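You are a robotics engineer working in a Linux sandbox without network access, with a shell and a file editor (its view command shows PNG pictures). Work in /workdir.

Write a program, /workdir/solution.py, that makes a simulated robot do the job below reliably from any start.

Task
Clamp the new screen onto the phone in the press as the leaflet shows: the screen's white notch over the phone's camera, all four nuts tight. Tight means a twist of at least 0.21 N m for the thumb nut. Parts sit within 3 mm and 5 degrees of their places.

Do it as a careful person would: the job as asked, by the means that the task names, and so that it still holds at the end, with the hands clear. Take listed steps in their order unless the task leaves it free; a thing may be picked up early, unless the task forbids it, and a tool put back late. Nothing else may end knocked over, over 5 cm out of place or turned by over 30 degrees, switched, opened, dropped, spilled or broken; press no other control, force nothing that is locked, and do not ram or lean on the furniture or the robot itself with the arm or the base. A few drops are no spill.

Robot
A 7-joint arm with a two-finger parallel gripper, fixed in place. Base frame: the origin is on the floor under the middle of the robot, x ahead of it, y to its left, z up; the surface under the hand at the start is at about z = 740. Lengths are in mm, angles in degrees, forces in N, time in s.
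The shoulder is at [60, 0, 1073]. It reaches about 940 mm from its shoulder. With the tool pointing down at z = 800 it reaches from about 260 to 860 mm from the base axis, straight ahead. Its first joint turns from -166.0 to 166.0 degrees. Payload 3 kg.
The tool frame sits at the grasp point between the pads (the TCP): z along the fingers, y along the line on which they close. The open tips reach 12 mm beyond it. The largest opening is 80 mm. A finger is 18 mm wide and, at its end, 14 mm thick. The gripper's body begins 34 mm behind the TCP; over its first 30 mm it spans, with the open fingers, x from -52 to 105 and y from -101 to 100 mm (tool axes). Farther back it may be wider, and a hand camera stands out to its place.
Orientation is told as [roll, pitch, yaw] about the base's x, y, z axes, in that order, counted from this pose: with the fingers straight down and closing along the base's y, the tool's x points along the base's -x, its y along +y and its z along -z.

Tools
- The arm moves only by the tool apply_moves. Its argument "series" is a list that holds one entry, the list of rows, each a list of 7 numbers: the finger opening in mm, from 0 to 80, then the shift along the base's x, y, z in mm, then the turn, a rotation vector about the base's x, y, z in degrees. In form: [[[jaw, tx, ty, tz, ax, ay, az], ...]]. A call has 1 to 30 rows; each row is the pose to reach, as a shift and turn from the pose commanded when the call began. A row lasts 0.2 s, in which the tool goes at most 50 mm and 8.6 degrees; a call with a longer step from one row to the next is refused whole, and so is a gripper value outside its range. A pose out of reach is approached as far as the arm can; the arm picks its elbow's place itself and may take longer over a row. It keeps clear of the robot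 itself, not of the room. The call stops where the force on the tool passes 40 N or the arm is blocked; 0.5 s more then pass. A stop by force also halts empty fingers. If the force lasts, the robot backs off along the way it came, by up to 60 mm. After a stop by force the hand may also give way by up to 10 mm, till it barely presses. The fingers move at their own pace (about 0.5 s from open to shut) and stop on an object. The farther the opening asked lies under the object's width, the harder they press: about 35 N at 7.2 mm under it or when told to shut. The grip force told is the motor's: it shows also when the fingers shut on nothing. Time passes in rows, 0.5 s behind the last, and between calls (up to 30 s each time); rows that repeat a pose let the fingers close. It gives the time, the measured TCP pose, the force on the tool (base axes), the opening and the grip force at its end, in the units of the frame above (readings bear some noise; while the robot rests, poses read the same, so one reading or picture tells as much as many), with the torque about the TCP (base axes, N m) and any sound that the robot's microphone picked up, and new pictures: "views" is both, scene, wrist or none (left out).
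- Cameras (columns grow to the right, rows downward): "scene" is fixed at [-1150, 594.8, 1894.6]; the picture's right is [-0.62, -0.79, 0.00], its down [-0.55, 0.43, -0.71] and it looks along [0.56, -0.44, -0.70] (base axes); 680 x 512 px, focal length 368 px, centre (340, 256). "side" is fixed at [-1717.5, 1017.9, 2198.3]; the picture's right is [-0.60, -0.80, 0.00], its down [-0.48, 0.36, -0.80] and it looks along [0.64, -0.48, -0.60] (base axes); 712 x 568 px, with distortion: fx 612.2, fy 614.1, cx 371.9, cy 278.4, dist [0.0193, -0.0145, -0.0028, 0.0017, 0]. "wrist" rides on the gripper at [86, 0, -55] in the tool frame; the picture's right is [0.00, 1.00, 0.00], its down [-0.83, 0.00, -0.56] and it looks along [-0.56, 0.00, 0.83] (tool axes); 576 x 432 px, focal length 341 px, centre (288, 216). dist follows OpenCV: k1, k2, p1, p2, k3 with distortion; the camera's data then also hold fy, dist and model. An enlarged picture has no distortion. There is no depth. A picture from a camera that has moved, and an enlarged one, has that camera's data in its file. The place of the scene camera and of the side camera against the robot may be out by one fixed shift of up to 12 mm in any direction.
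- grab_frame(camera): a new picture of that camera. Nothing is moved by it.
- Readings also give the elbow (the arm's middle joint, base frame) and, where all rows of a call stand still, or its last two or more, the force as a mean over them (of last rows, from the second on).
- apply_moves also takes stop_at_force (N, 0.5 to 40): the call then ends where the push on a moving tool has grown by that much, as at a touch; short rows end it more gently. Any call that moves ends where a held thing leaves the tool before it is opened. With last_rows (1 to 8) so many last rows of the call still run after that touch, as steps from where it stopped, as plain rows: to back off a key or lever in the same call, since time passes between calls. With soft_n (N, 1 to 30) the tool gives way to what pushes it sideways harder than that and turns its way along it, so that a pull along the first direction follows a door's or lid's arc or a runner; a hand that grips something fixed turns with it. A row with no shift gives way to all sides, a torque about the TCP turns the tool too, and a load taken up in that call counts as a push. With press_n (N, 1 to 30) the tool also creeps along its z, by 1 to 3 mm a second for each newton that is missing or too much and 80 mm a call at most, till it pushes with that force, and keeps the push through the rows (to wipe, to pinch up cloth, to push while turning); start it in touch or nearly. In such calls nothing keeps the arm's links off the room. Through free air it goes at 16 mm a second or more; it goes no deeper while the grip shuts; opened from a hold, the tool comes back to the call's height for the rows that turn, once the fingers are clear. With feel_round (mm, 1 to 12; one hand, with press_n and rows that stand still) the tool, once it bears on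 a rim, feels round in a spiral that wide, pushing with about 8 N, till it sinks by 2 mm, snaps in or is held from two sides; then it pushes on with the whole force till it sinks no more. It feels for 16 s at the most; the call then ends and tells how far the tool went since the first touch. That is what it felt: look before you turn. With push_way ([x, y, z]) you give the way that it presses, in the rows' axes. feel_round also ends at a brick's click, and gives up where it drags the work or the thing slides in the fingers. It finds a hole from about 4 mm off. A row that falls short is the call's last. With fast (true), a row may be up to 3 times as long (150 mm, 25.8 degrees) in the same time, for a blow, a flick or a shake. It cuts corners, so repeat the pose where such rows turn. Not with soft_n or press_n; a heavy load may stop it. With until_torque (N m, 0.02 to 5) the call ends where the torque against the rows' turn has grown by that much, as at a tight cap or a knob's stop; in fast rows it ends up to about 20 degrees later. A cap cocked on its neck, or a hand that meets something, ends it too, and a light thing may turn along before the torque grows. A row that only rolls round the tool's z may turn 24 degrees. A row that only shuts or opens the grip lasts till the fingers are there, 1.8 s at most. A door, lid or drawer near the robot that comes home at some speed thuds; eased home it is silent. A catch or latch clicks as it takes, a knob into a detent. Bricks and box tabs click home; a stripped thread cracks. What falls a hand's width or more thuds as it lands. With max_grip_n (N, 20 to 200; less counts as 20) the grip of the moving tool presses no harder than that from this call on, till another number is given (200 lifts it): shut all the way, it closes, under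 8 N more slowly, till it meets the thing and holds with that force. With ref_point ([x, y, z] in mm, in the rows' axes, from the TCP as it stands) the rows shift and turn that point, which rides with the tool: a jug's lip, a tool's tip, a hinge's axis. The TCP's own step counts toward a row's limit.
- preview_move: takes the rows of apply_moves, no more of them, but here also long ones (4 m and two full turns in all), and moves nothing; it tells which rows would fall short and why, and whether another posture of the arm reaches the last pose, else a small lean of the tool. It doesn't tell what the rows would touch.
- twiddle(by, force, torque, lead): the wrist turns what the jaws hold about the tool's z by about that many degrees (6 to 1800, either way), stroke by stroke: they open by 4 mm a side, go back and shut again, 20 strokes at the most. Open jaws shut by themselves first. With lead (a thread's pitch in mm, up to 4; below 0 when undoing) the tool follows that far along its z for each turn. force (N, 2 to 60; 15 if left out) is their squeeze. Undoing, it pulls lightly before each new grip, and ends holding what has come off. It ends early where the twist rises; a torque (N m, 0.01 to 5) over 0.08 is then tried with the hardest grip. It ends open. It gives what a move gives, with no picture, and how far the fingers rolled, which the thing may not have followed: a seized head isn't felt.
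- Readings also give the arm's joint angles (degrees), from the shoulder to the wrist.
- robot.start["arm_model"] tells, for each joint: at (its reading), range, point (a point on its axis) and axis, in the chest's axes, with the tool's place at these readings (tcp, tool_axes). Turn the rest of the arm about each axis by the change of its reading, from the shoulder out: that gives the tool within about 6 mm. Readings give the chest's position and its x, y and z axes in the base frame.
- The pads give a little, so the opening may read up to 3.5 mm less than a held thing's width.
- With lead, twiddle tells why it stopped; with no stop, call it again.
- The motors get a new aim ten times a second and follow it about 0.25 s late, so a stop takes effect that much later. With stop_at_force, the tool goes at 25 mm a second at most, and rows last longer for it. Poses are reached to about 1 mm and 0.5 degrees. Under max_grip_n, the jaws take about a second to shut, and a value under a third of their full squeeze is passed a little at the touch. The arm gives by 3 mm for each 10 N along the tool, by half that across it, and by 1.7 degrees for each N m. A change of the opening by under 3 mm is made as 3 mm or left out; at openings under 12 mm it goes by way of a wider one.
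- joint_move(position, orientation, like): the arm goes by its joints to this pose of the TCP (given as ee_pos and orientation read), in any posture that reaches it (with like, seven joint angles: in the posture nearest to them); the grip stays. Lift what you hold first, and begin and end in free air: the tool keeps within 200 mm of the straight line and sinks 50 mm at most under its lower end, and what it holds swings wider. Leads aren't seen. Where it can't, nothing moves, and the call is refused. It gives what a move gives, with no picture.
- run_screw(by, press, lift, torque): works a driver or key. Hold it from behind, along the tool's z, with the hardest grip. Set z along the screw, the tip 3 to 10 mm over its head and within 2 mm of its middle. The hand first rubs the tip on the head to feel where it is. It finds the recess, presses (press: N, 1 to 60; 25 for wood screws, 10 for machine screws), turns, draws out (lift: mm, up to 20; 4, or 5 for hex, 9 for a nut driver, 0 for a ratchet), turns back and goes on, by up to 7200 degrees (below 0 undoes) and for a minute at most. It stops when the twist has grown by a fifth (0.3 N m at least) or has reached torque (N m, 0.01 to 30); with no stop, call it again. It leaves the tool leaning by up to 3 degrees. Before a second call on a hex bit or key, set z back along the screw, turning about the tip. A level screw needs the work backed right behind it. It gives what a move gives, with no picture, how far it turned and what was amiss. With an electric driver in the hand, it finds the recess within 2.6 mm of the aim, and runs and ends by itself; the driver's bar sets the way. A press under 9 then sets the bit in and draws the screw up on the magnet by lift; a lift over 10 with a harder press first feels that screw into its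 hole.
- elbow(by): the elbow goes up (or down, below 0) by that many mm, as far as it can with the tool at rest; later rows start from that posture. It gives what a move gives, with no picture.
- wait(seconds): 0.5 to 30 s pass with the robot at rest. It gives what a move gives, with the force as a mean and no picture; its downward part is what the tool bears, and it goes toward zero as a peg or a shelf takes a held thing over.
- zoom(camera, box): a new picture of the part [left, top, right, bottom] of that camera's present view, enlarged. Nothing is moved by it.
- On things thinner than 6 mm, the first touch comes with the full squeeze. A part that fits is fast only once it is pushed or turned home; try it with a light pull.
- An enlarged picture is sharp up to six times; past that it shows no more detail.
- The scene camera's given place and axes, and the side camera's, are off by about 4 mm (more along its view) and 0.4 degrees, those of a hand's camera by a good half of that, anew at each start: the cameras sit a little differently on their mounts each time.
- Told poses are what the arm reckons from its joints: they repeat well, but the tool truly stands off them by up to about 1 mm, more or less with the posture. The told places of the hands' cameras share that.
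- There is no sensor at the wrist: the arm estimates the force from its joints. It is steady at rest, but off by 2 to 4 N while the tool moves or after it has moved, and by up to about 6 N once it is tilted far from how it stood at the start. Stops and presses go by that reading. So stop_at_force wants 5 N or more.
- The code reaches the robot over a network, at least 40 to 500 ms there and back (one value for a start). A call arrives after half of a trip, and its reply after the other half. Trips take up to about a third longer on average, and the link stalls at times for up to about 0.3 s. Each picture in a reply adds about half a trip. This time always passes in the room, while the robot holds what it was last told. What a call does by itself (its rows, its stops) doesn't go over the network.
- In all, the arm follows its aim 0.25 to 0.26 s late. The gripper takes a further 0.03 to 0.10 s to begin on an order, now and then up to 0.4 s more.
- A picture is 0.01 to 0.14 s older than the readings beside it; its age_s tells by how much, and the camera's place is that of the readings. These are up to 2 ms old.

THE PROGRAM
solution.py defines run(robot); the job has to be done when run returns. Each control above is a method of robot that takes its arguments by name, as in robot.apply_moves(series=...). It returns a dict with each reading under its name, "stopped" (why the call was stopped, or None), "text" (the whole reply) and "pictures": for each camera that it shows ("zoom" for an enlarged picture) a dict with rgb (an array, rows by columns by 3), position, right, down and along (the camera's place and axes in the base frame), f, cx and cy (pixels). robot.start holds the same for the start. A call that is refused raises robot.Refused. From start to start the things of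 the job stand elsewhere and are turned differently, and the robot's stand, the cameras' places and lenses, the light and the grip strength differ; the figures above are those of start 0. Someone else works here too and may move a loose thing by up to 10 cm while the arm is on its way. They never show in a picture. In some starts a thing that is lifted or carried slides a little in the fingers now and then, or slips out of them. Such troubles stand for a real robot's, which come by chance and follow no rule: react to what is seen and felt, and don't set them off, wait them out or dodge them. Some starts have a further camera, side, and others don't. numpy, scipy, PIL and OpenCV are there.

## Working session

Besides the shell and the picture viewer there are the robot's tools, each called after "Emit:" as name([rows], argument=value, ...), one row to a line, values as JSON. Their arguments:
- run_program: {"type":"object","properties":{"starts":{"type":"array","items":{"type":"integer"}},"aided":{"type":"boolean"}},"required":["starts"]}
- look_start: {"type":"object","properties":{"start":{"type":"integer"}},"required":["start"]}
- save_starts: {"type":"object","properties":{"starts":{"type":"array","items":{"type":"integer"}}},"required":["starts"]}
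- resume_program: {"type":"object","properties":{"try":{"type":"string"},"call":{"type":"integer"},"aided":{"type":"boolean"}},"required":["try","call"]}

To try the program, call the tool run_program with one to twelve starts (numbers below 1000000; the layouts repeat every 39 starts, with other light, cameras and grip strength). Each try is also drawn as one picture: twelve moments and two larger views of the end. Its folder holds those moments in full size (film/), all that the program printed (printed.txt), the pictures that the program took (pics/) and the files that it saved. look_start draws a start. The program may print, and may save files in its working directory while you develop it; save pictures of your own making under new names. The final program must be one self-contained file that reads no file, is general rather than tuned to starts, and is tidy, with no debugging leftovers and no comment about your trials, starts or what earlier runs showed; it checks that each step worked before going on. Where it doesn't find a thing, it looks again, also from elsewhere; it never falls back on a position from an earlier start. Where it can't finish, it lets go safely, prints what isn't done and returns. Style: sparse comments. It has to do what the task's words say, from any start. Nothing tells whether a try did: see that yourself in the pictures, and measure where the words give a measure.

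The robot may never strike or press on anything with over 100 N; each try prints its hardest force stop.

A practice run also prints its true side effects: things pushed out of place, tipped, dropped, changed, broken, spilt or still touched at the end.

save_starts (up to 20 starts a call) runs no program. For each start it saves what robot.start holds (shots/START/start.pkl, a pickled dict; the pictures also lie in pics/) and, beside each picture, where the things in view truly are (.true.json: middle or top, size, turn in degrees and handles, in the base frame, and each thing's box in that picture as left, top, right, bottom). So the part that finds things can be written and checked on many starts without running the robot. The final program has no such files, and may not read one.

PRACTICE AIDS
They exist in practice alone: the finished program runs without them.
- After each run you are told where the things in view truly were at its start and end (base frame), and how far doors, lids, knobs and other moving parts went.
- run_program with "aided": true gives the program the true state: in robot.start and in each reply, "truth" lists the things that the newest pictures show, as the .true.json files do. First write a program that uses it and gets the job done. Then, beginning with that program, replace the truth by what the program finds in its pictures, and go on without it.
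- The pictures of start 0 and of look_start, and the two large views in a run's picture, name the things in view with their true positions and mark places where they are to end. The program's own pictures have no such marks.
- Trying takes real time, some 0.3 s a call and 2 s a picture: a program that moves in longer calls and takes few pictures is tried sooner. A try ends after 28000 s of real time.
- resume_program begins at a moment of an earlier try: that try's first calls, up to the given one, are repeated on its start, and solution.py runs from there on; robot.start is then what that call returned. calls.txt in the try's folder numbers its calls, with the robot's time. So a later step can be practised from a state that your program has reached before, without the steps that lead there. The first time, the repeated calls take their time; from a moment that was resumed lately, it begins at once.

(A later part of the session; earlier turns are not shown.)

Emit:
run_program(starts=[200,203,206,209,212,215], aided=true)

```text
start 200: the program ran to its end; ended at 3345 s after 1789 calls; force stops 0; side effects: none; picture: runs/038_start200/film.png
truly, at the start (base frame, mm): press base middle [420.0, 526.0, 773.0], turned -144.0 degrees; corner guide middle [273.0, 484.0, 756.0], turned 22.0 degrees; corner guide middle [253.0, 534.0, 756.0], turned 81.0 degrees; corner guide middle [311.0, 430.0, 756.0], turned 50.0 degrees; corner guide middle [196.0, 521.0, 756.0], turned 5.0 degrees; screenless phone middle [262.0, 779.0, 750.0], turned -141.0 degrees; new screen middle [237.0, 654.0, 755.0], turned -45.0 degrees; rubber press pad middle [592.0, 429.0, 751.0], turned 127.0 degrees; clamp bridge middle [449.0, 347.0, 762.0], turned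 -108.0 degrees; clamp bridge middle [578.0, 279.0, 762.0], turned -99.0 degrees; thumb nut middle [661.0, 319.0, 753.0], turned -172.0 degrees; thumb nut middle [710.0, 372.0, 753.0], turned -109.0 degrees; thumb nut middle [566.0, 152.0, 753.0], turned 51.0 degrees; thumb nut middle [713.0, 263.0, 753.0], turned -109.0 degrees; grey work mat middle [389.0, 502.0, 747.0], turned -45.0 degrees
truly, at the end (base frame, mm): press base middle [421.0, 525.0, 773.0], turned -144.0 degrees; corner guide middle [355.0, 513.0, 768.0], turned 128.0 degrees; corner guide middle [487.0, 538.0, 768.0], turned -54.0 degrees; corner guide middle [389.0, 466.0, 768.0], turned -144.0 degrees; corner guide middle [453.0, 584.0, 768.0], turned 37.0 degrees; screenless phone middle [421.0, 525.0, 762.0], turned -144.0 degrees; new screen middle [421.0, 525.0, 768.0], turned -143.0 degrees; rubber press pad middle [421.0, 526.0, 774.0], turned 36.0 degrees; clamp bridge middle [400.0, 510.0, 774.0], turned 37.0 degrees; clamp bridge middle [442.0, 540.0, 774.0], turned 37.0 degrees; thumb nut middle [388.0, 632.0, 759.0], turned 15.0 degrees; thumb nut middle [710.0, 372.0, 753.0], turned -109.0 degrees; thumb nut middle [566.0, 152.0, 753.0], turned 51.0 degrees; thumb nut middle [713.0, 263.0, 753.0], turned -109.0 degrees; grey work mat middle [389.0, 502.0, 747.0], turned -45.0 degrees; screen press leaflet middle [661.0, 697.0, 873.0], turned -42.0 degrees
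of the screen.
[891.5] Trying again: the press pad has moved in the fingers.
[1826.2] RESULT thumb nut STUCK: the thumb nut could not be put in its place
[1828.9] Trying again: the thumb nut was not seen where it had been.
[1880.2] Trying again: the thumb nut was not seen where it had been.
[1931.3] Trying again: the thumb nut was not seen where it had been.
[1981.8] Trying again: the thumb nut was not seen where it had been.
[2034.1] Trying again: the thumb nut was not seen where it had been.
[2086.7] Trying again: the thumb nut was not seen where it had been.
[2138.1] Trying again: the thumb nut was not seen where it had been.
[2188.9] Trying again: the thumb nut was not seen where it had been.
[2241.2] Trying again: the thumb nut was not seen where it had been.
[2293.8] Trying again: the thumb nut was not seen where it had been.
[2343.3] RESULT thumb nut STUCK: the thumb nut could not be put in its place
[2346.0] Trying again: the thumb nut was not seen where it had been.
[2398.5] Trying again: the thumb nut was not seen where it had been.
[2448.9] Trying again: the thumb nut was not seen where it had been.
[2499.6] Trying again: the thumb nut was not seen where it had been.
[2549.4] Trying again: the thumb nut was not seen where it had been.
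[2599.5] Trying again: the thumb nut was not seen where it had been.
[2650.0] Trying again: the thumb nut was not seen where it had been.
[2701.1] Trying again: the thumb nut was not seen where it had been.
[2751.4] Trying again: the thumb nut was not seen where it had been.
[2802.4] Trying again: the thumb nut was not seen where it had been.
[2851.3] RESULT thumb nut STUCK: the thumb nut could not be put in its place
[2854.0] Trying again: the thumb nut was not seen where it had been.
[2903.6] Trying again: the thumb nut was not seen where it had been.
[2953.6] Trying again: the thumb nut was not seen where it had been.
[3002.5] Trying again: the thumb nut was not seen where it had been.
[3052.2] Trying again: the thumb nut was not seen where it had been.
[3100.8] Trying again: the thumb nut was not seen where it had been.
[3151.0] Trying again: the thumb nut was not seen where it had been.
[3200.6] Trying again: the thumb nut was not seen where it had been.
[3250.1] Trying again: the thumb nut was not seen where it had been.
[3298.8] Trying again: the thumb nut was not seen where it had been.
[3342.3] RESULT thumb nut STUCK: the thumb nut could not be put in its place
[3344.5] Not done: 4 x thumb nut to tighten.

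start 203: the program ran to its end; ended at 1339 s after 726 calls; force stops 1, the hardest at 40 N; side effects: none; picture: runs/038_start203/film.png
truly, at the start (base frame, mm): press base middle [257.0, 463.0, 773.0], turned -18.0 degrees; corner guide middle [-92.0, 695.0, 756.0], turned 156.0 degrees; corner guide middle [106.0, 351.0, 756.0], turned 139.0 degrees; corner guide middle [1.0, 523.0, 756.0], turned -51.0 degrees; corner guide middle [-33.0, 564.0, 756.0], turned -112.0 degrees; screenless phone middle [146.0, 663.0, 750.0], turned -65.0 degrees; new screen middle [95.0, 583.0, 755.0], turned -45.0 degrees; rubber press pad middle [474.0, 354.0, 751.0], turned -48.0 degrees; clamp bridge middle [226.0, 269.0, 762.0], turned 62.0 degrees; clamp bridge middle [433.0, 171.0, 762.0], turned 30.0 degrees; thumb nut middle [553.0, 188.0, 753.0], turned -59.0 degrees; thumb nut middle [334.0, 156.0, 753.0], turned -84.0 degrees; thumb nut middle [450.0, 28.0, 753.0], turned 177.0 degrees; thumb nut middle [518.0, 266.0, 753.0], turned 151.0 degrees; grey work mat middle [247.0, 431.0, 747.0], turned -45.0 degrees
truly, at the end (base frame, mm): press base middle [257.0, 463.0, 773.0], turned -18.0 degrees; corner guide middle [305.0, 417.0, 768.0], turned -107.0 degrees; corner guide middle [190.0, 455.0, 768.0], turned 162.0 degrees; corner guide middle [323.0, 472.0, 768.0], turned -20.0 degrees; corner guide middle [208.0, 509.0, 768.0], turned 70.0 degrees; screenless phone middle [257.0, 463.0, 762.0], turned -18.0 degrees; new screen middle [256.0, 464.0, 768.0], turned -18.0 degrees; rubber press pad middle [256.0, 464.0, 774.0], turned -18.0 degrees; clamp bridge middle [281.0, 456.0, 774.0], turned 162.0 degrees; clamp bridge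 middle [231.0, 472.0, 774.0], turned -18.0 degrees; thumb nut middle [294.0, 495.0, 804.0], turned 28.0 degrees; thumb nut middle [245.0, 511.0, 804.0], turned 140.0 degrees; thumb nut middle [434.0, 54.0, 753.0], turned 176.0 degrees; thumb nut middle [268.0, 415.0, 804.0], turned 164.0 degrees; grey work mat middle [248.0, 431.0, 747.0], turned -45.0 degrees
[1333.5] Stopped: row 1 steps farther than a row can; nothing moved.
[1339.2] Not done: 1 x thumb nut to put in, 4 x thumb nut to tighten.

start 206: the program ran to its end; ended at 1358 s after 722 calls; force stops 1, the hardest at 40 N; side effects: none; picture: runs/038_start206/film.png
truly, at the start (base frame, mm): press base middle [359.0, 501.0, 773.0], turned -32.0 degrees; corner guide middle [207.0, 501.0, 756.0], turned -136.0 degrees; corner guide middle [53.0, 698.0, 756.0], turned 175.0 degrees; corner guide middle [115.0, 395.0, 756.0], turned -68.0 degrees; corner guide middle [45.0, 626.0, 756.0], turned -175.0 degrees; screenless phone middle [240.0, 658.0, 750.0], turned -41.0 degrees; new screen middle [166.0, 583.0, 755.0], turned -45.0 degrees; rubber press pad middle [592.0, 346.0, 751.0], turned -61.0 degrees; clamp bridge middle [194.0, 400.0, 762.0], turned 64.0 degrees; clamp bridge middle [448.0, 186.0, 762.0], turned -83.0 degrees; thumb nut middle [462.0, 83.0, 753.0], turned -72.0 degrees; thumb nut middle [636.0, 253.0, 753.0], turned 15.0 degrees; thumb nut middle [346.0, 188.0, 753.0], turned -76.0 degrees; thumb nut middle [613.0, 186.0, 753.0], turned -138.0 degrees; grey work mat middle [318.0, 431.0, 747.0], turned -45.0 degrees
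truly, at the end (base frame, mm): press base middle [359.0, 500.0, 773.0], turned -32.0 degrees; corner guide middle [426.0, 493.0, 768.0], turned -34.0 degrees; corner guide middle [322.0, 557.0, 768.0], turned 57.0 degrees; corner guide middle [395.0, 444.0, 768.0], turned -121.0 degrees; corner guide middle [292.0, 508.0, 768.0], turned 149.0 degrees; screenless phone middle [359.0, 501.0, 762.0], turned -31.0 degrees; new screen middle [359.0, 499.0, 768.0], turned -32.0 degrees; rubber press pad middle [359.0, 500.0, 774.0], turned -32.0 degrees; clamp bridge middle [380.0, 486.0, 774.0], turned 148.0 degrees; clamp bridge middle [337.0, 514.0, 774.0], turned -31.0 degrees; thumb nut middle [315.0, 478.0, 804.0], turned 15.0 degrees; thumb nut middle [403.0, 522.0, 804.0], turned 60.0 degrees; thumb nut middle [359.0, 451.0, 804.0], turned -7.0 degrees; thumb nut middle [359.0, 550.0, 804.0], turned -51.0 degrees; grey work mat middle [318.0, 431.0, 747.0], turned -45.0 degrees; screen press leaflet middle [471.0, 725.0, 873.0], turned -47.0 degrees
[470.8] Trying again: the phone is not where it was.
[584.5] Trying again: the fingers did not get hold of the screen.
[1358.3] Not done: 4 x thumb nut to tighten.

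start 209: the program ran to its end; ended at 1713 s after 784 calls; force stops 0; side effects: none; picture: runs/038_start209/film.png
truly, at the start (base frame, mm): press base middle [320.0, 419.0, 773.0], turned 82.0 degrees; corner guide middle [146.0, 332.0, 756.0], turned 36.0 degrees; corner guide middle [-62.0, 653.0, 756.0], turned -83.0 degrees; corner guide middle [109.0, 666.0, 756.0], turned -98.0 degrees; corner guide middle [-93.0, 578.0, 756.0], turned -135.0 degrees; screenless phone middle [205.0, 622.0, 750.0], turned -41.0 degrees; new screen middle [131.0, 548.0, 755.0], turned -45.0 degrees; rubber press pad middle [547.0, 302.0, 751.0], turned -37.0 degrees; clamp bridge middle [218.0, 286.0, 762.0], turned -127.0 degrees; clamp bridge middle [502.0, 232.0, 762.0], turned 46.0 degrees; thumb nut middle [428.0, 103.0, 753.0], turned 78.0 degrees; thumb nut middle [357.0, 145.0, 753.0], turned 35.0 degrees; thumb nut middle [467.0, 192.0, 753.0], turned 128.0 degrees; thumb nut middle [560.0, 83.0, 753.0], turned 132.0 degrees; grey work mat middle [283.0, 396.0, 747.0], turned -45.0 degrees
truly, at the end (base frame, mm): press base middle [319.0, 418.0, 773.0], turned 82.0 degrees; corner guide middle [355.0, 475.0, 768.0], turned -8.0 degrees; corner guide middle [299.0, 482.0, 768.0], turned 82.0 degrees; corner guide middle [283.0, 362.0, 768.0], turned 173.0 degrees; corner guide middle [340.0, 354.0, 768.0], turned -98.0 degrees; screenless phone middle [319.0, 418.0, 762.0], turned -97.0 degrees; new screen middle [319.0, 418.0, 768.0], turned -98.0 degrees; rubber press pad middle [319.0, 418.0, 774.0], turned 83.0 degrees; clamp bridge middle [315.0, 393.0, 774.0], turned -97.0 degrees; clamp bridge middle [323.0, 444.0, 774.0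], turned -97.0 degrees; thumb nut middle [281.0, 449.0, 804.0], turned -169.0 degrees; thumb nut middle [274.0, 398.0, 804.0], turned 136.0 degrees; thumb nut middle [357.0, 387.0, 804.0], turned 149.0 degrees; thumb nut middle [364.0, 438.0, 804.0], turned -105.0 degrees; grey work mat middle [283.0, 396.0, 747.0], turned -45.0 degrees; screen press leaflet middle [547.0, 556.0, 873.0], turned -48.0 degrees
[561.6] Trying again: the phone was not seen where it had been.
[1713.1] Not done: 4 x thumb nut to tighten.

start 212: the program ran to its end; ended at 3123 s after 1212 calls; force stops 6, the hardest at 40 N; side effects: none; picture: runs/038_start212/film.png
truly, at the start (base frame, mm): press base middle [591.0, 60.0, 773.0], turned 174.0 degrees; corner guide middle [513.0, 336.0, 756.0], turned -57.0 degrees; corner guide middle [630.0, 464.0, 756.0], turned -101.0 degrees; corner guide middle [515.0, 464.0, 756.0], turned -104.0 degrees; corner guide middle [499.0, 542.0, 756.0], turned 84.0 degrees; screenless phone middle [692.0, 170.0, 750.0], turned 0.0 degrees; new screen middle [580.0, 345.0, 755.0], turned -90.0 degrees; rubber press pad middle [691.0, -220.0, 751.0], turned 162.0 degrees; clamp bridge middle [443.0, 117.0, 762.0], turned 144.0 degrees; clamp bridge middle [428.0, -78.0, 762.0], turned 156.0 degrees; thumb nut middle [707.0, -140.0, 753.0], turned 30.0 degrees; thumb nut middle [464.0, -234.0, 753.0], turned -81.0 degrees; thumb nut middle [621.0, -96.0, 753.0], turned 119.0 degrees; thumb nut middle [552.0, -92.0, 753.0], turned -75.0 degrees; grey work mat middle [580.0, 130.0, 747.0], turned -90.0 degrees
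truly, at the end (base frame, mm): press base middle [591.0, 60.0, 773.0], turned 175.0 degrees; corner guide middle [528.0, 38.0, 768.0], turned 175.0 degrees; corner guide middle [648.0, 26.0, 768.0], turned -96.0 degrees; corner guide middle [533.0, 94.0, 768.0], turned 85.0 degrees; corner guide middle [654.0, 83.0, 768.0], turned -10.0 degrees; screenless phone middle [590.0, 61.0, 762.0], turned -5.0 degrees; new screen middle [591.0, 62.0, 768.0], turned -5.0 degrees; rubber press pad middle [590.0, 61.0, 774.0], turned -5.0 degrees; clamp bridge middle [565.0, 63.0, 774.0], turned 176.0 degrees; clamp bridge middle [602.0, 66.0, 774.0], turned 175.0 degrees; thumb nut middle [613.0, 16.0, 804.0], turned 108.0 degrees; thumb nut middle [561.0, 21.0, 804.0], turned 7.0 degrees; thumb nut middle [621.0, 99.0, 804.0], turned 169.0 degrees; thumb nut middle [569.0, 104.0, 804.0], turned -42.0 degrees; grey work mat middle [580.0, 130.0, 747.0], turned -90.0 degrees; screen press leaflet middle [883.0, 220.0, 873.0], turned -86.0 degrees
[340.4] Trying again: the corner guide is not where it was.
[398.8] Trying again: the fingers did not get hold of the corner guide.
[437.7] Trying again: the corner guide is not where it was.
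[470.8] Trying again: the corner guide is not where it was.
[504.1] Trying again: the corner guide is not where it was.
[537.2] Trying again: the corner guide is not where it was.
[571.0] Trying again: the corner guide is not where it was.
[605.5] Trying again: the corner guide is not where it was.
[639.0] Trying again: the corner guide is not where it was.
[673.1] Trying again: the corner guide is not where it was.
[706.5] Trying again: the corner guide is not where it was.
[740.4] Trying again: the corner guide is not where it was.
[777.0] Trying again: the corner guide is not where it was.
[811.1] Trying again: the corner guide is not where it was.
[844.4] Trying again: the corner guide is not where it was.
[878.8] Trying again: the corner guide is not where it was.
[913.6] Trying again: the corner guide is not where it was.
[946.6] Trying again: the corner guide is not where it was.
[980.4] Trying again: the corner guide is not where it was.
[1014.7] Trying again: the corner guide is not where it was.
[1048.2] Trying again: the corner guide is not where it was.
[1523.9] Trying again: the press pad was not seen where it had been.
[1715.1] Trying again: the clamp bridge was not seen where it had been.
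[1916.7] Trying again: the clamp bridge was not seen where it had been.
[1986.2] Trying again: the clamp bridge was not seen where it had been.
[2058.7] Trying again: the clamp bridge was not seen where it had been.
[2131.5] Trying again: the clamp bridge was not seen where it had been.
[2200.8] Trying again: the clamp bridge was not seen where it had been.
[2271.4] Trying again: the clamp bridge was not seen where it had been.
[2344.6] Trying again: the clamp bridge was not seen where it had been.
[2418.1] Trying again: the clamp bridge was not seen where it had been.
[2489.4] Trying again: the clamp bridge was not seen where it had been.
[2559.2] Trying again: the clamp bridge was not seen where it had been.
[2624.9] Trying again: the clamp bridge was not seen where it had been.
[2697.8] RESULT clamp bridge STUCK: the clamp bridge could not be put in its place
[3122.7] Not done: 4 x thumb nut to tighten.

start 215: the program ran to its end; ended at 789 s after 466 calls; force stops 2, the hardest at 48 N; side effects: none; picture: runs/038_start215/film.png
truly, at the start (base frame, mm): press base middle [320.0, 349.0, 773.0], turned -166.0 degrees; corner guide middle [125.0, 643.0, 756.0], turned 23.0 degrees; corner guide middle [104.0, 393.0, 755.0], turned -159.0 degrees; corner guide middle [137.0, 435.0, 756.0], turned 89.0 degrees; corner guide middle [147.0, 526.0, 756.0], turned 55.0 degrees; screenless phone middle [327.0, 568.0, 750.0], turned 138.0 degrees; new screen middle [202.0, 548.0, 755.0], turned -45.0 degrees; rubber press pad middle [580.0, 318.0, 751.0], turned -48.0 degrees; clamp bridge middle [458.0, 272.0, 762.0], turned -60.0 degrees; clamp bridge middle [544.0, 195.0, 762.0], turned 85.0 degrees; thumb nut middle [554.0, -8.0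, 753.0], turned 178.0 degrees; thumb nut middle [505.0, 76.0, 753.0], turned -92.0 degrees; thumb nut middle [600.0, 37.0, 753.0], turned 19.0 degrees; thumb nut middle [684.0, 226.0, 753.0], turned -165.0 degrees; grey work mat middle [354.0, 396.0, 747.0], turned -45.0 degrees
truly, at the end (base frame, mm): press base middle [320.0, 349.0, 773.0], turned -166.0 degrees; corner guide middle [125.0, 643.0, 756.0], turned 23.0 degrees; corner guide middle [254.0, 363.0, 768.0], turned 104.0 degrees; corner guide middle [268.0, 307.0, 768.0], turned -167.0 degrees; corner guide middle [368.0, 463.0, 759.0], turned -111.0 degrees; screenless phone middle [327.0, 568.0, 750.0], turned 138.0 degrees; new screen middle [202.0, 548.0, 755.0], turned -45.0 degrees; rubber press pad middle [580.0, 318.0, 751.0], turned -48.0 degrees; clamp bridge middle [458.0, 272.0, 762.0], turned -60.0 degrees; clamp bridge middle [544.0, 195.0, 762.0], turned 85.0 degrees; thumb nut middle [554.0, -8.0, 753.0], turned 178.0 degrees; thumb nut middle [505.0, 76.0, 753.0], turned -92.0 degrees; thumb nut middle [600.0, 38.0, 753.0], turned 19.0 degrees; thumb nut middle [684.0, 226.0, 753.0], turned -165.0 degrees; grey work mat middle [354.0, 396.0, 747.0], turned -45.0 degrees; screen press leaflet middle [528.0, 646.0, 873.0], turned -42.0 degrees
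[475.5] Trying again: the fingers did not get hold of the corner guide.
[776.7] RESULT corner guide STUCK: the corner guide could not be put in its place
[776.7] Stopped: the corner guide could not be put in its place.
[788.5] Not done: 2 x corner guide to put in, 1 x phone to put in, 1 x screen to put in, 1 x press pad to put in, 2 x clamp bridge to put in, 4 x thumb nut to put in, 4 x thumb nut to tighten.
```

```bash
cd /workdir; tail -12 runs/038_start203/log.txt | cut -c1-250; tail -5 runs/038_start203/calls.txt; echo; grep -n "DROP thumb" runs/038_start200/log.txt | head -2; awk '/DROP thumb/{f=1} f{print; n++} n>24{exit}' runs/038_start200/log.txt | cut -c1-250
```

```text
1321.6   hover: match 0.98 at [450.05  27.22 754.1 ] moved [-0.38 -0.97  4.22] [ 0. -0.  0.] err [ 0.05 -0.78  1.1 ] yaw 177 tilt 0 #147
1321.6 PLAN thumb nut cost 1.0 tips [0.  0.  2.5] pitch 0 tilt 0 open 42 twist 11 wd 321
1323.2   hover: match 0.99 at [449.92  27.31 753.99] moved [-0.13  0.1  -0.11] [-0.  0.  0.] err [-0.08 -0.69  0.99] yaw 177 tilt 0 #148
1328.3   down: off [-0.32 -0.31  0.21] [-0.05  0.19 -0.09] F [0.2, -0.7, -0.6] w 41.5 0.0 q7 -37.5 
1329.6   gripped: off [-0.22 -0.31  0.31] [-0.03  0.1  -0.09] F [0.4, -0.7, -0.6] w 25.9 22.0 q7 -37.5 
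1333.5     stop: stopped in row 5: the held thing left the tool; the commanded pose is now the measured one [414.5, 89.4, 784.1] [0.9, 0.6, -0.5]
!! Stopped: row 1 steps farther than a row can; nothing moved.
1333.5   park: match 1.00 at [420.31  85.08 754.34] moved [0. 0. 0.] [0. 0. 0.]  #148
1335.6 SLIP [420.5  84.5 786.7] w 0.0 None
!! Trying again: the thumb nut slipped out of the fingers.
!! Not done: 1 x thumb nut to put in, 4 x thumb nut to tighten.
saved end.pkl 1339.2
721 1333.5 s apply_moves
722 1333.8 s preview_move
723 1335.6 s apply_moves
724 1337.2 s apply_moves
725 1339.2 s apply_moves

289:DROP thumb nut over [27.41 31.45 77.83]
DROP thumb nut over [27.41 31.45 77.83]
1201.8 SLIP [425.4 565.2 832.5] w 38.2 DEV: the held thing left the tool
!! Trying again: the thumb nut slipped out of the fingers.
1215.8 parts: nut[517, 629, 753]0.97/158 nut[517, 629, 753]0.96/158 nut[516, 628, 750]0.72/22
1215.8 parts: nut[568, 151, 755]0.94 nut[714, 262, 755]0.98 nut[711, 371, 755]0.96 nut[517, 629, 753]0.97/158
1215.8 PLAN thumb nut cost 35.7 tips [ 0.64 -0.64  8.78] pitch 153 tilt 5 open 42 twist -8 wd 679
1236.8   hover: match 0.91 at [516.27 628.95 753.57] moved [-0.27 -0.02  0.1 ] [ 0.13 -0.35  0.06] err [ 1.27 -1.05  1.57] yaw 4 tilt 159 #138
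1241.7   down: off [ 0.22  0.07 -0.39] [-0.2  -0.25  0.17] F [1.3, -1.5, 0.0] w 42.0 0.1 q7 4.0 
1242.9   gripped: off [ 0.22  0.17 -0.29] [-0.2  -0.25  0.17] F [1.3, -1.3, 0.2] w 26.5 39.7 q7 4.0 
1244.3   park: match 1.00 at [366.84 610.14 761.14] moved [0. 0. 0.] [0. 0. 0.]  #138
1252.1   held: match 0.96 at [367.87 608.7  789.19] moved [ 1.47 -1.46  0.73] [0.16 0.12 0.11] err [ 0.87 -0.3   2.19] yaw 60 tilt 102 #139
1262.5 parts: nut[568, 151, 755]0.94 nut[714, 262, 755]0.98 nut[711, 371, 755]0.96 nut[367, 609, 761]0.79/80
1262.5 PLAN thumb nut cost 16.8 tips [0.83 0.83 8.38] pitch 36 tilt 44 open 42 twist 71 wd 675
1271.9   hover: match 0.70 at [366.1  613.07 761.93] moved [-0.78  3.65  0.9 ] [  72.67  105.26 -123.67] err [-0.9  -1.93  2.93] yaw 45 tilt 90 #141
1271.9 PLAN thumb nut cost 29.4 tips [ 6.29 -6.29  8.41] pitch 99 tilt 0 open 42 twist 74 wd 604
1278.8   hover: match 0.87 at [368.72 613.51 760.69] moved [ 2.62  0.43 -1.24] [-6.26 -6.28 -1.99] err [ 1.72 -1.49  1.69] yaw 45 tilt 90 #142
1278.8 PLAN thumb nut cost 29.4 tips [ 6.36 -6.36  7.  ] pitch 90 tilt 0 open 42 twist 72 wd 607
1284.2   hover: match 0.86 at [368.57 613.45 760.67] moved [-0.15 -0.06 -0.02] [-0.12 -0.12 -0.02] err [ 1.57 -1.55  1.67] yaw 45 tilt 90 #143
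1289.2   down: off [-0.22 -0.28 -0.07] [ 0.13 -0.29 -0.11] F [0.2, 1.7, 0.3] w 42.0 0.1 q7 -68.3 
1290.3   gripped: off [-0.02 -0.28 -0.07] [ 0.13 -0.29 -0.11] F [0.2, 1.9, 0.2] w 25.2 39.2 q7 -68.3 
1291.7   park: match 1.00 at [388.08 631.32 761.14] moved [0. 0. 0.] [0. 0. 0.]  #143
1297.5   held: match 0.95 at [388.58 632.55 785.77] moved [ 0.27  1.01 -0.49] [-0.1   0.03 -0.12] err [ 0.58 -0.45  0.77] yaw -16 tilt 90 #144
1306.9 parts: nut[568, 151, 755]0.94 nut[714, 262, 755]0.98 nut[711, 371, 755]0.96 nut[389, 629, 761]0.79/79
1306.9 PLAN thumb nut cost 22.3 tips [1.54 0.89 9.09] pitch 63 tilt 21 open 42 twist 184 wd 685
1319.7   hover: match 0.92 at [389.23 632.55 760.65] moved [ 0.46  3.06 -0.4 ] [ 119.74  -21.72 -121.32] err [ 1.23 -0.45  1.65] yaw -15 tilt 90 #146
```

```bash
cd /workdir && awk '/DROP thumb/{f=1} f{n++; if(n>25) print} n>70{exit}' runs/038_start200/log.txt | cut -c1-230
```

```text
1319.7 PLAN thumb nut cost 29.4 tips [ 6.36 -6.36  7.  ] pitch 90 tilt 0 open 42 twist 12 wd 634
1330.2   hover: match 0.90 at [388.89 631.96 760.69] moved [-0.34 -0.59  0.04] [ 0.26 -0.07  0.22] err [ 0.89 -1.04  1.69] yaw -15 tilt 90 #147
1335.4   down: off [-0.32  0.48 -0.09] [ 0.21 -0.1  -0.16] F [0.2, -1.0, -0.5] w 41.8 0.0 q7 -17.6 
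1336.6   gripped: off [-0.02  0.58  0.11] [ 0.21 -0.1  -0.16] F [0.2, -0.6, -0.7] w 25.2 38.6 q7 -17.7 
1337.9   park: match 1.00 at [388.08 631.32 761.14] moved [0. 0. 0.] [0. 0. 0.] err [ 0.08 -1.68  2.14] yaw -15 tilt 90 #147
1341.9   held: match 0.91 at [388.66 631.18 786.21] moved [ 0.37 -0.16 -0.48] [-0.11  0.03 -0.  ] err [ 0.66 -0.82  1.21] yaw -16 tilt 90 #148
1351.8 parts: nut[568, 151, 755]0.94 nut[714, 262, 755]0.98 nut[711, 371, 755]0.96 nut[388, 629, 761]0.79/79
1351.8 PLAN thumb nut cost 22.4 tips [1.54 0.89 9.09] pitch 63 tilt 21 open 42 twist 185 wd 684
1364.5   hover: match 0.94 at [388.92 631.42 760.64] moved [ 0.58  2.84 -0.41] [ 120.26  -20.73 -121.44] err [ 1.92 -0.58  1.64] yaw -15 tilt 90 #150
1364.5 PLAN thumb nut cost 29.3 tips [ 6.36 -6.36  7.  ] pitch 90 tilt 0 open 42 twist 12 wd 633
1375.1   hover: match 0.91 at [388.4  630.84 760.68] moved [-0.52 -0.58  0.05] [ 0.34 -0.09  0.23] err [ 1.4  -1.16  1.68] yaw -15 tilt 90 #151
1380.2   down: off [ 0.28 -0.1   0.21] [-0.22  0.18 -0.19] F [-0.2, 2.7, -0.6] w 41.5 0.0 q7 -19.5 
1381.4   gripped: off [ 0.18 -0.    0.01] [ 0.17  0.08 -0.19] F [-0.8, 2.8, -1.6] w 25.2 39.3 q7 -19.6 
1382.8   park: match 1.00 at [388.08 631.32 761.14] moved [0. 0. 0.] [0. 0. 0.] err [ 1.08 -0.68  2.14] yaw -15 tilt 90 #151
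1386.6   held: match 0.91 at [388.91 631.37 786.36] moved [ 0.91  0.24 -0.52] [-0.55  0.15  0.12] err [ 0.91 -0.63  1.36] yaw -16 tilt 90 #152
1396.0 parts: nut[568, 151, 755]0.94 nut[714, 262, 755]0.98 nut[711, 371, 755]0.96 nut[389, 629, 761]0.79/80
1396.0 PLAN thumb nut cost 22.5 tips [1.54 0.89 9.09] pitch 63 tilt 22 open 42 twist 185 wd 687
1408.9   hover: match 0.95 at [389.72 632.12 760.64] moved [ 0.79  3.17 -0.4 ] [ 120.47  -20.94 -121.69] err [1.72 0.12 1.64] yaw -15 tilt 90 #154
1408.9 PLAN thumb nut cost 29.3 tips [ 6.36 -6.36  7.  ] pitch 90 tilt 0 open 42 twist 13 wd 634
1419.2   hover: match 0.86 at [389.39 631.38 760.69] moved [-0.33 -0.74  0.05] [ 0.41 -0.11  0.26] err [ 1.39 -0.62  1.69] yaw -15 tilt 90 #155
1424.2   down: off [-0.21 -0.14 -0.39] [ 0.19 -0.02  0.12] F [-0.6, 0.6, -0.1] w 42.0 0.0 q7 -21.6 
1425.4   gripped: off [-0.21 -0.24 -0.49] [0.09 0.   0.02] F [-0.7, 0.4, -0.1] w 25.2 39.5 q7 -21.6 
1426.8   park: match 1.00 at [388.08 631.32 761.14] moved [0. 0. 0.] [0. 0. 0.] err [ 0.08 -0.68  2.14] yaw -15 tilt 90 #155
1430.6   held: match 0.93 at [388.89 631.25 785.79] moved [ 0.7  -0.01 -0.1 ] [-0.31  0.08 -0.17] err [ 0.89 -0.75  1.79] yaw -16 tilt 90 #156
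1440.4 parts: nut[568, 151, 755]0.94 nut[714, 262, 755]0.98 nut[711, 371, 755]0.96 nut[389, 628, 761]0.79/80
1440.4 PLAN thumb nut cost 22.4 tips [1.54 0.89 9.09] pitch 63 tilt 22 open 42 twist 185 wd 686
1453.1   hover: match 0.94 at [388.9  631.13 760.64] moved [-0.11  3.   -0.4 ] [ 120.06  -22.07 -121.65] err [0.9  0.13 1.64] yaw -15 tilt 90 #158
1453.1 PLAN thumb nut cost 29.3 tips [ 6.36 -6.36  7.  ] pitch 90 tilt 0 open 42 twist 12 wd 632
1463.6   hover: match 0.86 at [388.48 630.65 760.68] moved [-0.42 -0.48  0.04] [ 0.31 -0.09  0.15] err [ 0.48 -0.35  1.68] yaw -15 tilt 90 #159
1468.8   down: off [-0.11 -0.32  0.21] [ 0.02 -0.12 -0.12] F [2.0, -0.3, -0.1] w 41.8 0.0 q7 -21.9 
1470.0   gripped: off [-0.11 -0.42  0.21] [ 0.02 -0.12 -0.12] F [2.1, -0.1, 0.1] w 25.2 38.6 q7 -21.9 
1471.3   park: match 1.00 at [388.08 631.32 761.14] moved [0. 0. 0.] [0. 0. 0.] err [0.08 0.32 2.14] yaw -15 tilt 90 #159
1475.2   held: match 0.93 at [389.21 631.5  786.23] moved [ 0.63  0.08 -0.55] [-0.15  0.04 -0.03] err [ 1.21 -0.5   1.23] yaw -16 tilt 89 #160
1484.8 parts: nut[568, 151, 755]0.94 nut[714, 262, 755]0.98 nut[711, 371, 755]0.96 nut[389, 629, 761]0.79/79
1484.8 PLAN thumb nut cost 22.3 tips [1.54 0.89 9.09] pitch 63 tilt 21 open 42 twist 184 wd 687
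1497.8   hover: match 0.94 at [389.22 632.06 760.64] moved [ 0.54  2.68 -0.41] [ 119.57  -22.1  -121.22] err [1.22 0.06 1.64] yaw -15 tilt 90 #162
1497.8 PLAN thumb nut cost 29.3 tips [ 6.36 -6.36  7.  ] pitch 90 tilt 0 open 42 twist 12 wd 633
1508.5   hover: match 0.86 at [388.92 631.04 760.69] moved [-0.3  -1.02  0.05] [ 0.36 -0.1   0.24] err [ 0.92 -0.96  1.69] yaw -15 tilt 90 #163
1513.3   down: off [ 0.05 -0.1   0.01] [ 0.16 -0.26 -0.13] F [1.5, 1.8, 0.0] w 41.5 0.1 q7 -23.6 
1514.5   gripped: off [ 0.05 -0.2  -0.09] [ 0.16 -0.26 -0.13] F [1.4, 1.8, 0.1] w 25.2 39.0 q7 -23.5 
1515.8   park: match 1.00 at [388.08 631.32 761.14] moved [0. 0. 0.] [0. 0. 0.] err [ 0.08 -0.68  2.14] yaw -15 tilt 90 #163
1519.8   held: match 0.93 at [388.77 631.71 786.57] moved [ 0.76  0.2  -0.32] [-0.21  0.06 -0.04] err [ 0.77 -0.29  1.57] yaw -16 tilt 89 #164
1529.4 parts: nut[568, 151, 755]0.94 nut[714, 262, 755]0.98 nut[711, 371, 755]0.96 nut[389, 629, 761]0.79/79
1529.4 PLAN thumb nut cost 22.4 tips [1.54 0.89 9.09] pitch 63 tilt 21 open 42 twist 185 wd 685
1542.2   hover: match 0.96 at [389.32 632.14 760.67] moved [ 0.1   3.22 -0.38] [ 120.39  -21.12 -121.87] err [1.32 0.14 1.67] yaw -15 tilt 90 #166
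1542.2 PLAN thumb nut cost 29.4 tips [ 6.36 -6.36  7.  ] pitch 90 tilt 0 open 42 twist 12 wd 633
```

```bash
cd /workdir && awk '/DROP corner/{k++} k==3{n++; print} n>75{exit}' runs/038_start215/log.txt | cut -c1-230
```

```text
DROP corner guide over [60.56 28.51 77.82]
278.9 SLIP [375.9 392.6 832.3] w 37.5 DEV: the held thing left the tool
!! Trying again: the corner guide slipped out of the fingers.
280.6 UNWIND [111.2, 21.0, -58.0, 135.4, 29.8, 36.9, 16.0]
297.3 parts: guide[354, 444, 761]0.91/90 guide[354, 444, 761]0.90/90 guide[354, 444, 761]0.90/90
297.3 parts: nut[505, 76, 754]1.00 nut[600, 37, 756]0.99 nut[684, 227, 754]0.99 nut[555, -9, 754]0.98 pad[579, 318, 752]0.97 bridge[544, 195, 763]0.95 bridge[458, 271, 763]0.89 phone[326, 567, 752]0.90 guide[123, 643, 757]0.99 scr
297.3 PLAN corner guide cost 31.1 tips [11.5  6.5 10. ] pitch 90 tilt 0 open 34 twist 41 wd 451
310.8   hover: match 0.93 at [354.36 443.93 760.33] moved [ 0.64 -0.32 -0.42] [  15.54 -125.88 -127.65] err [-0.64 -1.07  1.33] yaw -83 tilt 90 #39
310.8 PLAN corner guide cost 31.1 tips [ 6.5 11.5 10. ] pitch 90 tilt 0 open 34 twist 41 wd 451
313.2   hover: match 0.93 at [354.3  443.9  760.34] moved [-0.06 -0.03  0.02] [-0.01  0.03  0.08] err [-0.7  -1.1   1.34] yaw -83 tilt 90 #40
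318.9   down: off [-0.07  0.06  0.38] [0.17 0.19 0.06] F [0.4, 0.7, 1.2] w 34.4 0.0 q7 -44.2 
320.3   gripped: off [-0.17  0.06  0.38] [0.17 0.19 0.06] F [0.3, 0.8, 1.2] w 20.2 31.7 q7 -44.2 
321.8   park: match 1.00 at [367.22 461.71 759.94] moved [0. 0. 0.] [0. 0. 0.] err [12.22 16.71  0.94] yaw -83 tilt 90 #40
324.4   held: match 0.86 at [366.72 462.38 785.33] moved [-0.36  0.31  0.02] [-0.24 -0.63  0.45] err [-1.28 -1.62  1.33] yaw -60 tilt 90 #41
335.3 parts: nut[505, 76, 754]1.00 nut[600, 37, 756]0.99 nut[684, 227, 754]0.99 nut[555, -9, 754]0.98 pad[579, 318, 752]0.97 bridge[544, 195, 763]0.95 bridge[458, 271, 763]0.89 phone[326, 567, 752]0.90 guide[123, 643, 757]0.99 scr
335.3 PLAN corner guide cost 20.4 tips [0.   8.28 9.09] pitch 63 tilt 27 open 40 twist 108 wd 518
342.5   hover: match 0.84 at [367.57 462.74 760.37] moved [ 0.43  1.12 -2.28] [ -35.71 -121.08 -125.6 ] err [-0.43 -0.26  1.37] yaw -108 tilt 90 #43
342.5 PLAN corner guide cost 31.3 tips [11.5  6.5 10. ] pitch 90 tilt 2 open 34 twist 19 wd 476
347.9   hover: match 0.90 at [367.14 461.51 760.34] moved [-0.44 -1.23 -0.03] [-0.45 -2.44 -0.11] err [-0.86 -1.49  1.34] yaw -108 tilt 90 #44
353.5   down: off [-0.43 -0.13  0.28] [-0.01 -0.01  0.1 ] F [-0.3, -1.2, 1.8] w 34.0 0.1 q7 -34.6 
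354.8   gripped: off [-0.53 -0.23  0.28] [-0.01 -0.01  0.1 ] F [-0.3, -1.2, 1.9] w 20.0 32.1 q7 -34.6 
356.4   park: match 1.00 at [367.22 461.71 759.94] moved [0. 0. 0.] [0. 0. 0.] err [-0.78 -1.29  0.94] yaw -108 tilt 90 #44
358.4   held: match 0.88 at [365.97 461.93 785.65] moved [-0.66  0.93  0.36] [-0.4  -0.72  0.44] err [-1.03 -1.07  1.65] yaw -45 tilt 91 #45
369.4 parts: nut[505, 76, 754]1.00 nut[600, 37, 756]0.99 nut[684, 227, 754]0.99 nut[555, -9, 754]0.98 pad[579, 318, 752]0.97 bridge[544, 195, 763]0.95 bridge[458, 271, 763]0.89 phone[326, 567, 752]0.90 guide[123, 643, 757]0.99 scr
369.4 PLAN corner guide cost 31.3 tips [11.5  6.5 10. ] pitch 90 tilt 1 open 34 twist 19 wd 471
375.1   hover: match 0.96 at [367.16 462.5  760.28] moved [ 0.28 -0.26 -1.24] [-0.62 -0.17  0.23] err [-0.84 -1.5   1.28] yaw -128 tilt 90 #47
380.9   down: off [0.07 0.3  0.05] [ 0.24 -0.06  0.23] F [-0.1, 0.3, 1.3] w 34.3 0.1 q7 -36.1 
382.2   gripped: off [-0.03  0.2   0.05] [ 0.24 -0.06  0.23] F [0.0, 0.3, 1.3] w 20.2 32.3 q7 -36.1 
383.7   park: match 1.00 at [367.22 461.71 759.94] moved [0. 0. 0.] [0. 0. 0.] err [-0.78 -2.29  0.94] yaw -128 tilt 90 #47
385.7   held: match 0.83 at [366.1  461.8  784.88] moved [-0.52  0.02 -0.44] [-0.26 -0.22  0.18] err [-0.9  -1.2   0.88] yaw -77 tilt 90 #48
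396.5 parts: nut[505, 76, 754]1.00 nut[600, 37, 756]0.99 nut[684, 227, 754]0.99 nut[555, -9, 754]0.98 pad[579, 318, 752]0.97 bridge[544, 195, 763]0.95 bridge[458, 271, 763]0.89 phone[326, 567, 752]0.90 guide[123, 643, 757]0.99 scr
396.5 PLAN corner guide cost 31.0 tips [11.5  6.5 10. ] pitch 90 tilt 0 open 34 twist 19 wd 472
401.8   hover: match 0.93 at [366.13 461.98 760.55] moved [ 0.18 -0.02 -1.66] [ 0.26 -0.21 -0.15] err [-0.87 -1.02  1.55] yaw -108 tilt 90 #50
407.5   down: off [0.11 0.81 0.17] [-0.04 -0.18  0.16] F [0.4, 0.7, 0.1] w 33.9 0.0 q7 -36.3 
408.8   gripped: off [0.01 0.71 0.17] [-0.04 -0.18  0.16] F [0.4, 0.7, 0.1] w 20.0 31.4 q7 -36.3 
410.4   park: match 1.00 at [367.22 461.71 759.94] moved [0. 0. 0.] [0. 0. 0.] err [ 0.22 -1.29  0.94] yaw -108 tilt 90 #50
412.3   held: match 0.86 at [367.51 461.83 785.25] moved [-0.36  0.76 -0.1 ] [-0.32 -0.04  0.36] err [-1.49 -1.17  1.25] yaw -106 tilt 90 #51
422.8 parts: nut[505, 76, 754]1.00 nut[600, 37, 756]0.99 nut[684, 227, 754]0.99 nut[555, -9, 754]0.98 pad[579, 318, 752]0.97 bridge[544, 195, 763]0.95 bridge[458, 271, 763]0.89 phone[326, 567, 752]0.90 guide[123, 643, 757]0.99 scr
422.8 PLAN corner guide cost 31.1 tips [11.5  6.5 10. ] pitch 90 tilt 1 open 34 twist 20 wd 470
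428.4   hover: match 0.98 at [366.68 462.54 760.37] moved [ 0.16 -0.12 -1.8 ] [-0.48  0.23 -0.22] err [-1.32 -1.46  1.37] yaw -108 tilt 90 #53
434.1   down: off [ 0.23 -0.34  0.15] [ 0.11 -0.03 -0.04] F [-0.7, -0.6, 1.6] w 34.2 0.0 q7 -36.7 
435.5   gripped: off [ 0.23 -0.44  0.15] [ 0.11 -0.03 -0.04] F [-0.7, -0.6, 1.6] w 20.0 32.3 q7 -36.7 
437.0   park: match 1.00 at [367.22 461.71 759.94] moved [0. 0. 0.] [0. 0. 0.] err [-0.78 -2.29  0.94] yaw -108 tilt 90 #53
439.0   held: match 0.83 at [367.19 461.02 785.09] moved [-0.35 -0.21 -0.23] [-0.16  0.06  0.18] err [-0.81 -0.98  1.09] yaw -149 tilt 90 #54
449.8 parts: nut[505, 76, 754]1.00 nut[600, 37, 756]0.99 nut[684, 227, 754]0.99 nut[555, -9, 754]0.98 pad[579, 318, 752]0.97 bridge[544, 195, 763]0.95 bridge[458, 271, 763]0.89 phone[326, 567, 752]0.90 guide[123, 643, 757]0.99 scr
449.8 PLAN corner guide cost 20.4 tips [0.   8.28 9.09] pitch 63 tilt 27 open 40 twist 109 wd 518
457.1   hover: match 0.80 at [367.53 462.3  760.  ] moved [ 0.31  0.97 -1.85] [ -35.14 -121.14 -126.03] err [-0.47 -0.7   1.  ] yaw -108 tilt 90 #56
457.1 PLAN corner guide cost 31.3 tips [11.5  6.5 10. ] pitch 90 tilt 2 open 34 twist 19 wd 475
462.4   hover: match 0.89 at [367.24 461.01 760.3 ] moved [-0.29 -1.29  0.29] [ 34.36 120.45 126.1 ] err [-0.76 -1.99  1.3 ] yaw -108 tilt 90 #57
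462.4 PLAN corner guide cost 20.9 tips [0.   8.28 9.09] pitch 63 tilt 26 open 40 twist 109 wd 516
467.8   hover: match 0.79 at [367.73 462.08 760.08] moved [ 0.49  1.07 -0.22] [ -32.6  -121.7  -126.68] err [-0.27 -0.92  1.08] yaw -108 tilt 90 #58
474.2     stop: stopped in row 15: the force on the tool passed its limit at 48 N (the readings are from after the stop); the  [361.9, 461.3, 799.2] [-1.7, 0.5, -1.0]
474.2   down: off [-2.05 -4.26 39.08] [38.33 31.83 81.38] F [-1.7, 0.5, -1.0] w 37.0 0.1 q7 56.8 stopped in row 15: the force on the tool passed its limit at 48 N (the
475.5     stop: stopped in row 4: the force on the tool passed its limit at 40 N (the readings are from after the stop); the c [362.5, 461.5, 794.6] [-0.9, 0.1, -1.4]
!! Trying again: the fingers did not get hold of the corner guide.
475.5 UNWIND [6.3, 51.9, 59.0, 130.6, -119.5, 75.1, 60.6]
496.3 parts: guide[374, 466, 760]0.89/90 guide[374, 466, 760]0.89/90 guide[374, 466, 760]0.89/90
496.3 parts: nut[505, 76, 754]1.00 nut[600, 37, 756]0.99 nut[684, 227, 754]0.99 nut[555, -9, 754]0.98 pad[579, 318, 752]0.97 bridge[544, 195, 763]0.95 bridge[458, 271, 763]0.89 phone[326, 567, 752]0.90 guide[123, 643, 757]0.99 scr
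496.3 PLAN corner guide cost 33.7 tips [11.44  7.28 10.  ] pitch 90 tilt 9 open 34 twist 11 wd 510
510.9   hover: match 0.94 at [373.64 465.82 760.49] moved [-0.15 -0.49  0.03] [0.17 0.09 0.03] err [-1.36 -1.18  1.49] yaw 52 tilt 90 #62
516.4   down: off [-0.6  -0.26 -0.49] [ 0.22 -0.19  0.03] F [0.0, -0.7, 0.8] w 34.4 0.1 q7 -12.1 
517.7   gripped: off [-0.6  -0.16 -0.29] [ 0.31 -0.23  0.03] F [-0.2, -0.5, 1.3] w 20.3 32.2 q7 -12.1 
519.3   park: match 1.00 at [367.22 461.71 759.94] moved [0. 0. 0.] [0. 0. 0.] err [-7.78 -5.29  0.94] yaw 52 tilt 90 #62
521.7   held: match 0.83 at [366.35 462.37 785.48] moved [-0.64  0.72 -0.02] [-0.28  0.24 -1.3 ] err [-1.65 -1.63  1.48] yaw -137 tilt 90 #63
532.1 parts: nut[505, 76, 754]1.00 nut[600, 37, 756]0.99 nut[684, 227, 754]0.99 nut[555, -9, 754]0.98 pad[579, 318, 752]0.97 bridge[544, 195, 763]0.95 bridge[458, 271, 763]0.89 phone[326, 567, 752]0.90 guide[123, 643, 757]0.99 scr
532.1 PLAN corner guide cost 33.3 tips [11.5  6.5 10. ] pitch 90 tilt 1 open 34 twist 18 wd 470
538.0   hover: match 0.93 at [366.7  462.64 760.4 ] moved [ 0.26  0.05 -1.52] [ -33.69 -121.59 -127.46] err [-1.3  -1.36  1.4 ] yaw -107 tilt 90 #65
538.0 PLAN corner guide cost 22.9 tips [0.   8.28 9.09] pitch 63 tilt 27 open 40 twist 108 wd 517
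543.4   hover: match 0.77 at [367.35 463.55 760.24] moved [ 0.66  0.92 -0.16] [ -34.77 -121.68 -127.37] err [-0.65 -0.45  1.24] yaw -107 tilt 90 #66
543.4 PLAN corner guide cost 33.6 tips [11.44  7.28 10.  ] pitch 90 tilt 9 open 34 twist 18 wd 504
549.2   hover: match 0.85 at [366.49 462.48 760.28] moved [-0.86 -1.07  0.04] [-0.07 -0.49  0.24] err [-1.51 -1.52  1.28] yaw -107 tilt 90 #67
554.9   down: off [0.06 0.33 0.23] [-0.32  0.03 -0.23] F [-0.5, -0.1, 1.1] w 33.7 0.0 q7 -15.3 
556.2   gripped: off [-0.04  0.33  0.13] [-0.32  0.03  0.27] F [-1.0, 0.8, 0.4] w 20.2 32.3 q7 -15.6 
557.8   park: match 1.00 at [367.22 461.71 759.94] moved [0. 0. 0.] [0. 0. 0.] err [-0.78 -2.29  0.94] yaw -107 tilt 90 #67
559.8   held: match 0.86 at [367.   461.44 785.51] moved [-0.55  0.05  0.23] [ 0.07  0.07 -0.06] err [-1.   -1.56  1.51] yaw 141 tilt 90 #68
570.5 parts: nut[505, 76, 754]1.00 nut[600, 37, 756]0.99 nut[684, 227, 754]0.99 nut[555, -9, 754]0.98 pad[579, 318, 752]0.97 bridge[544, 195, 763]0.95 bridge[458, 271, 763]0.89 phone[326, 567, 752]0.90 guide[123, 643, 757]0.99 scr
```

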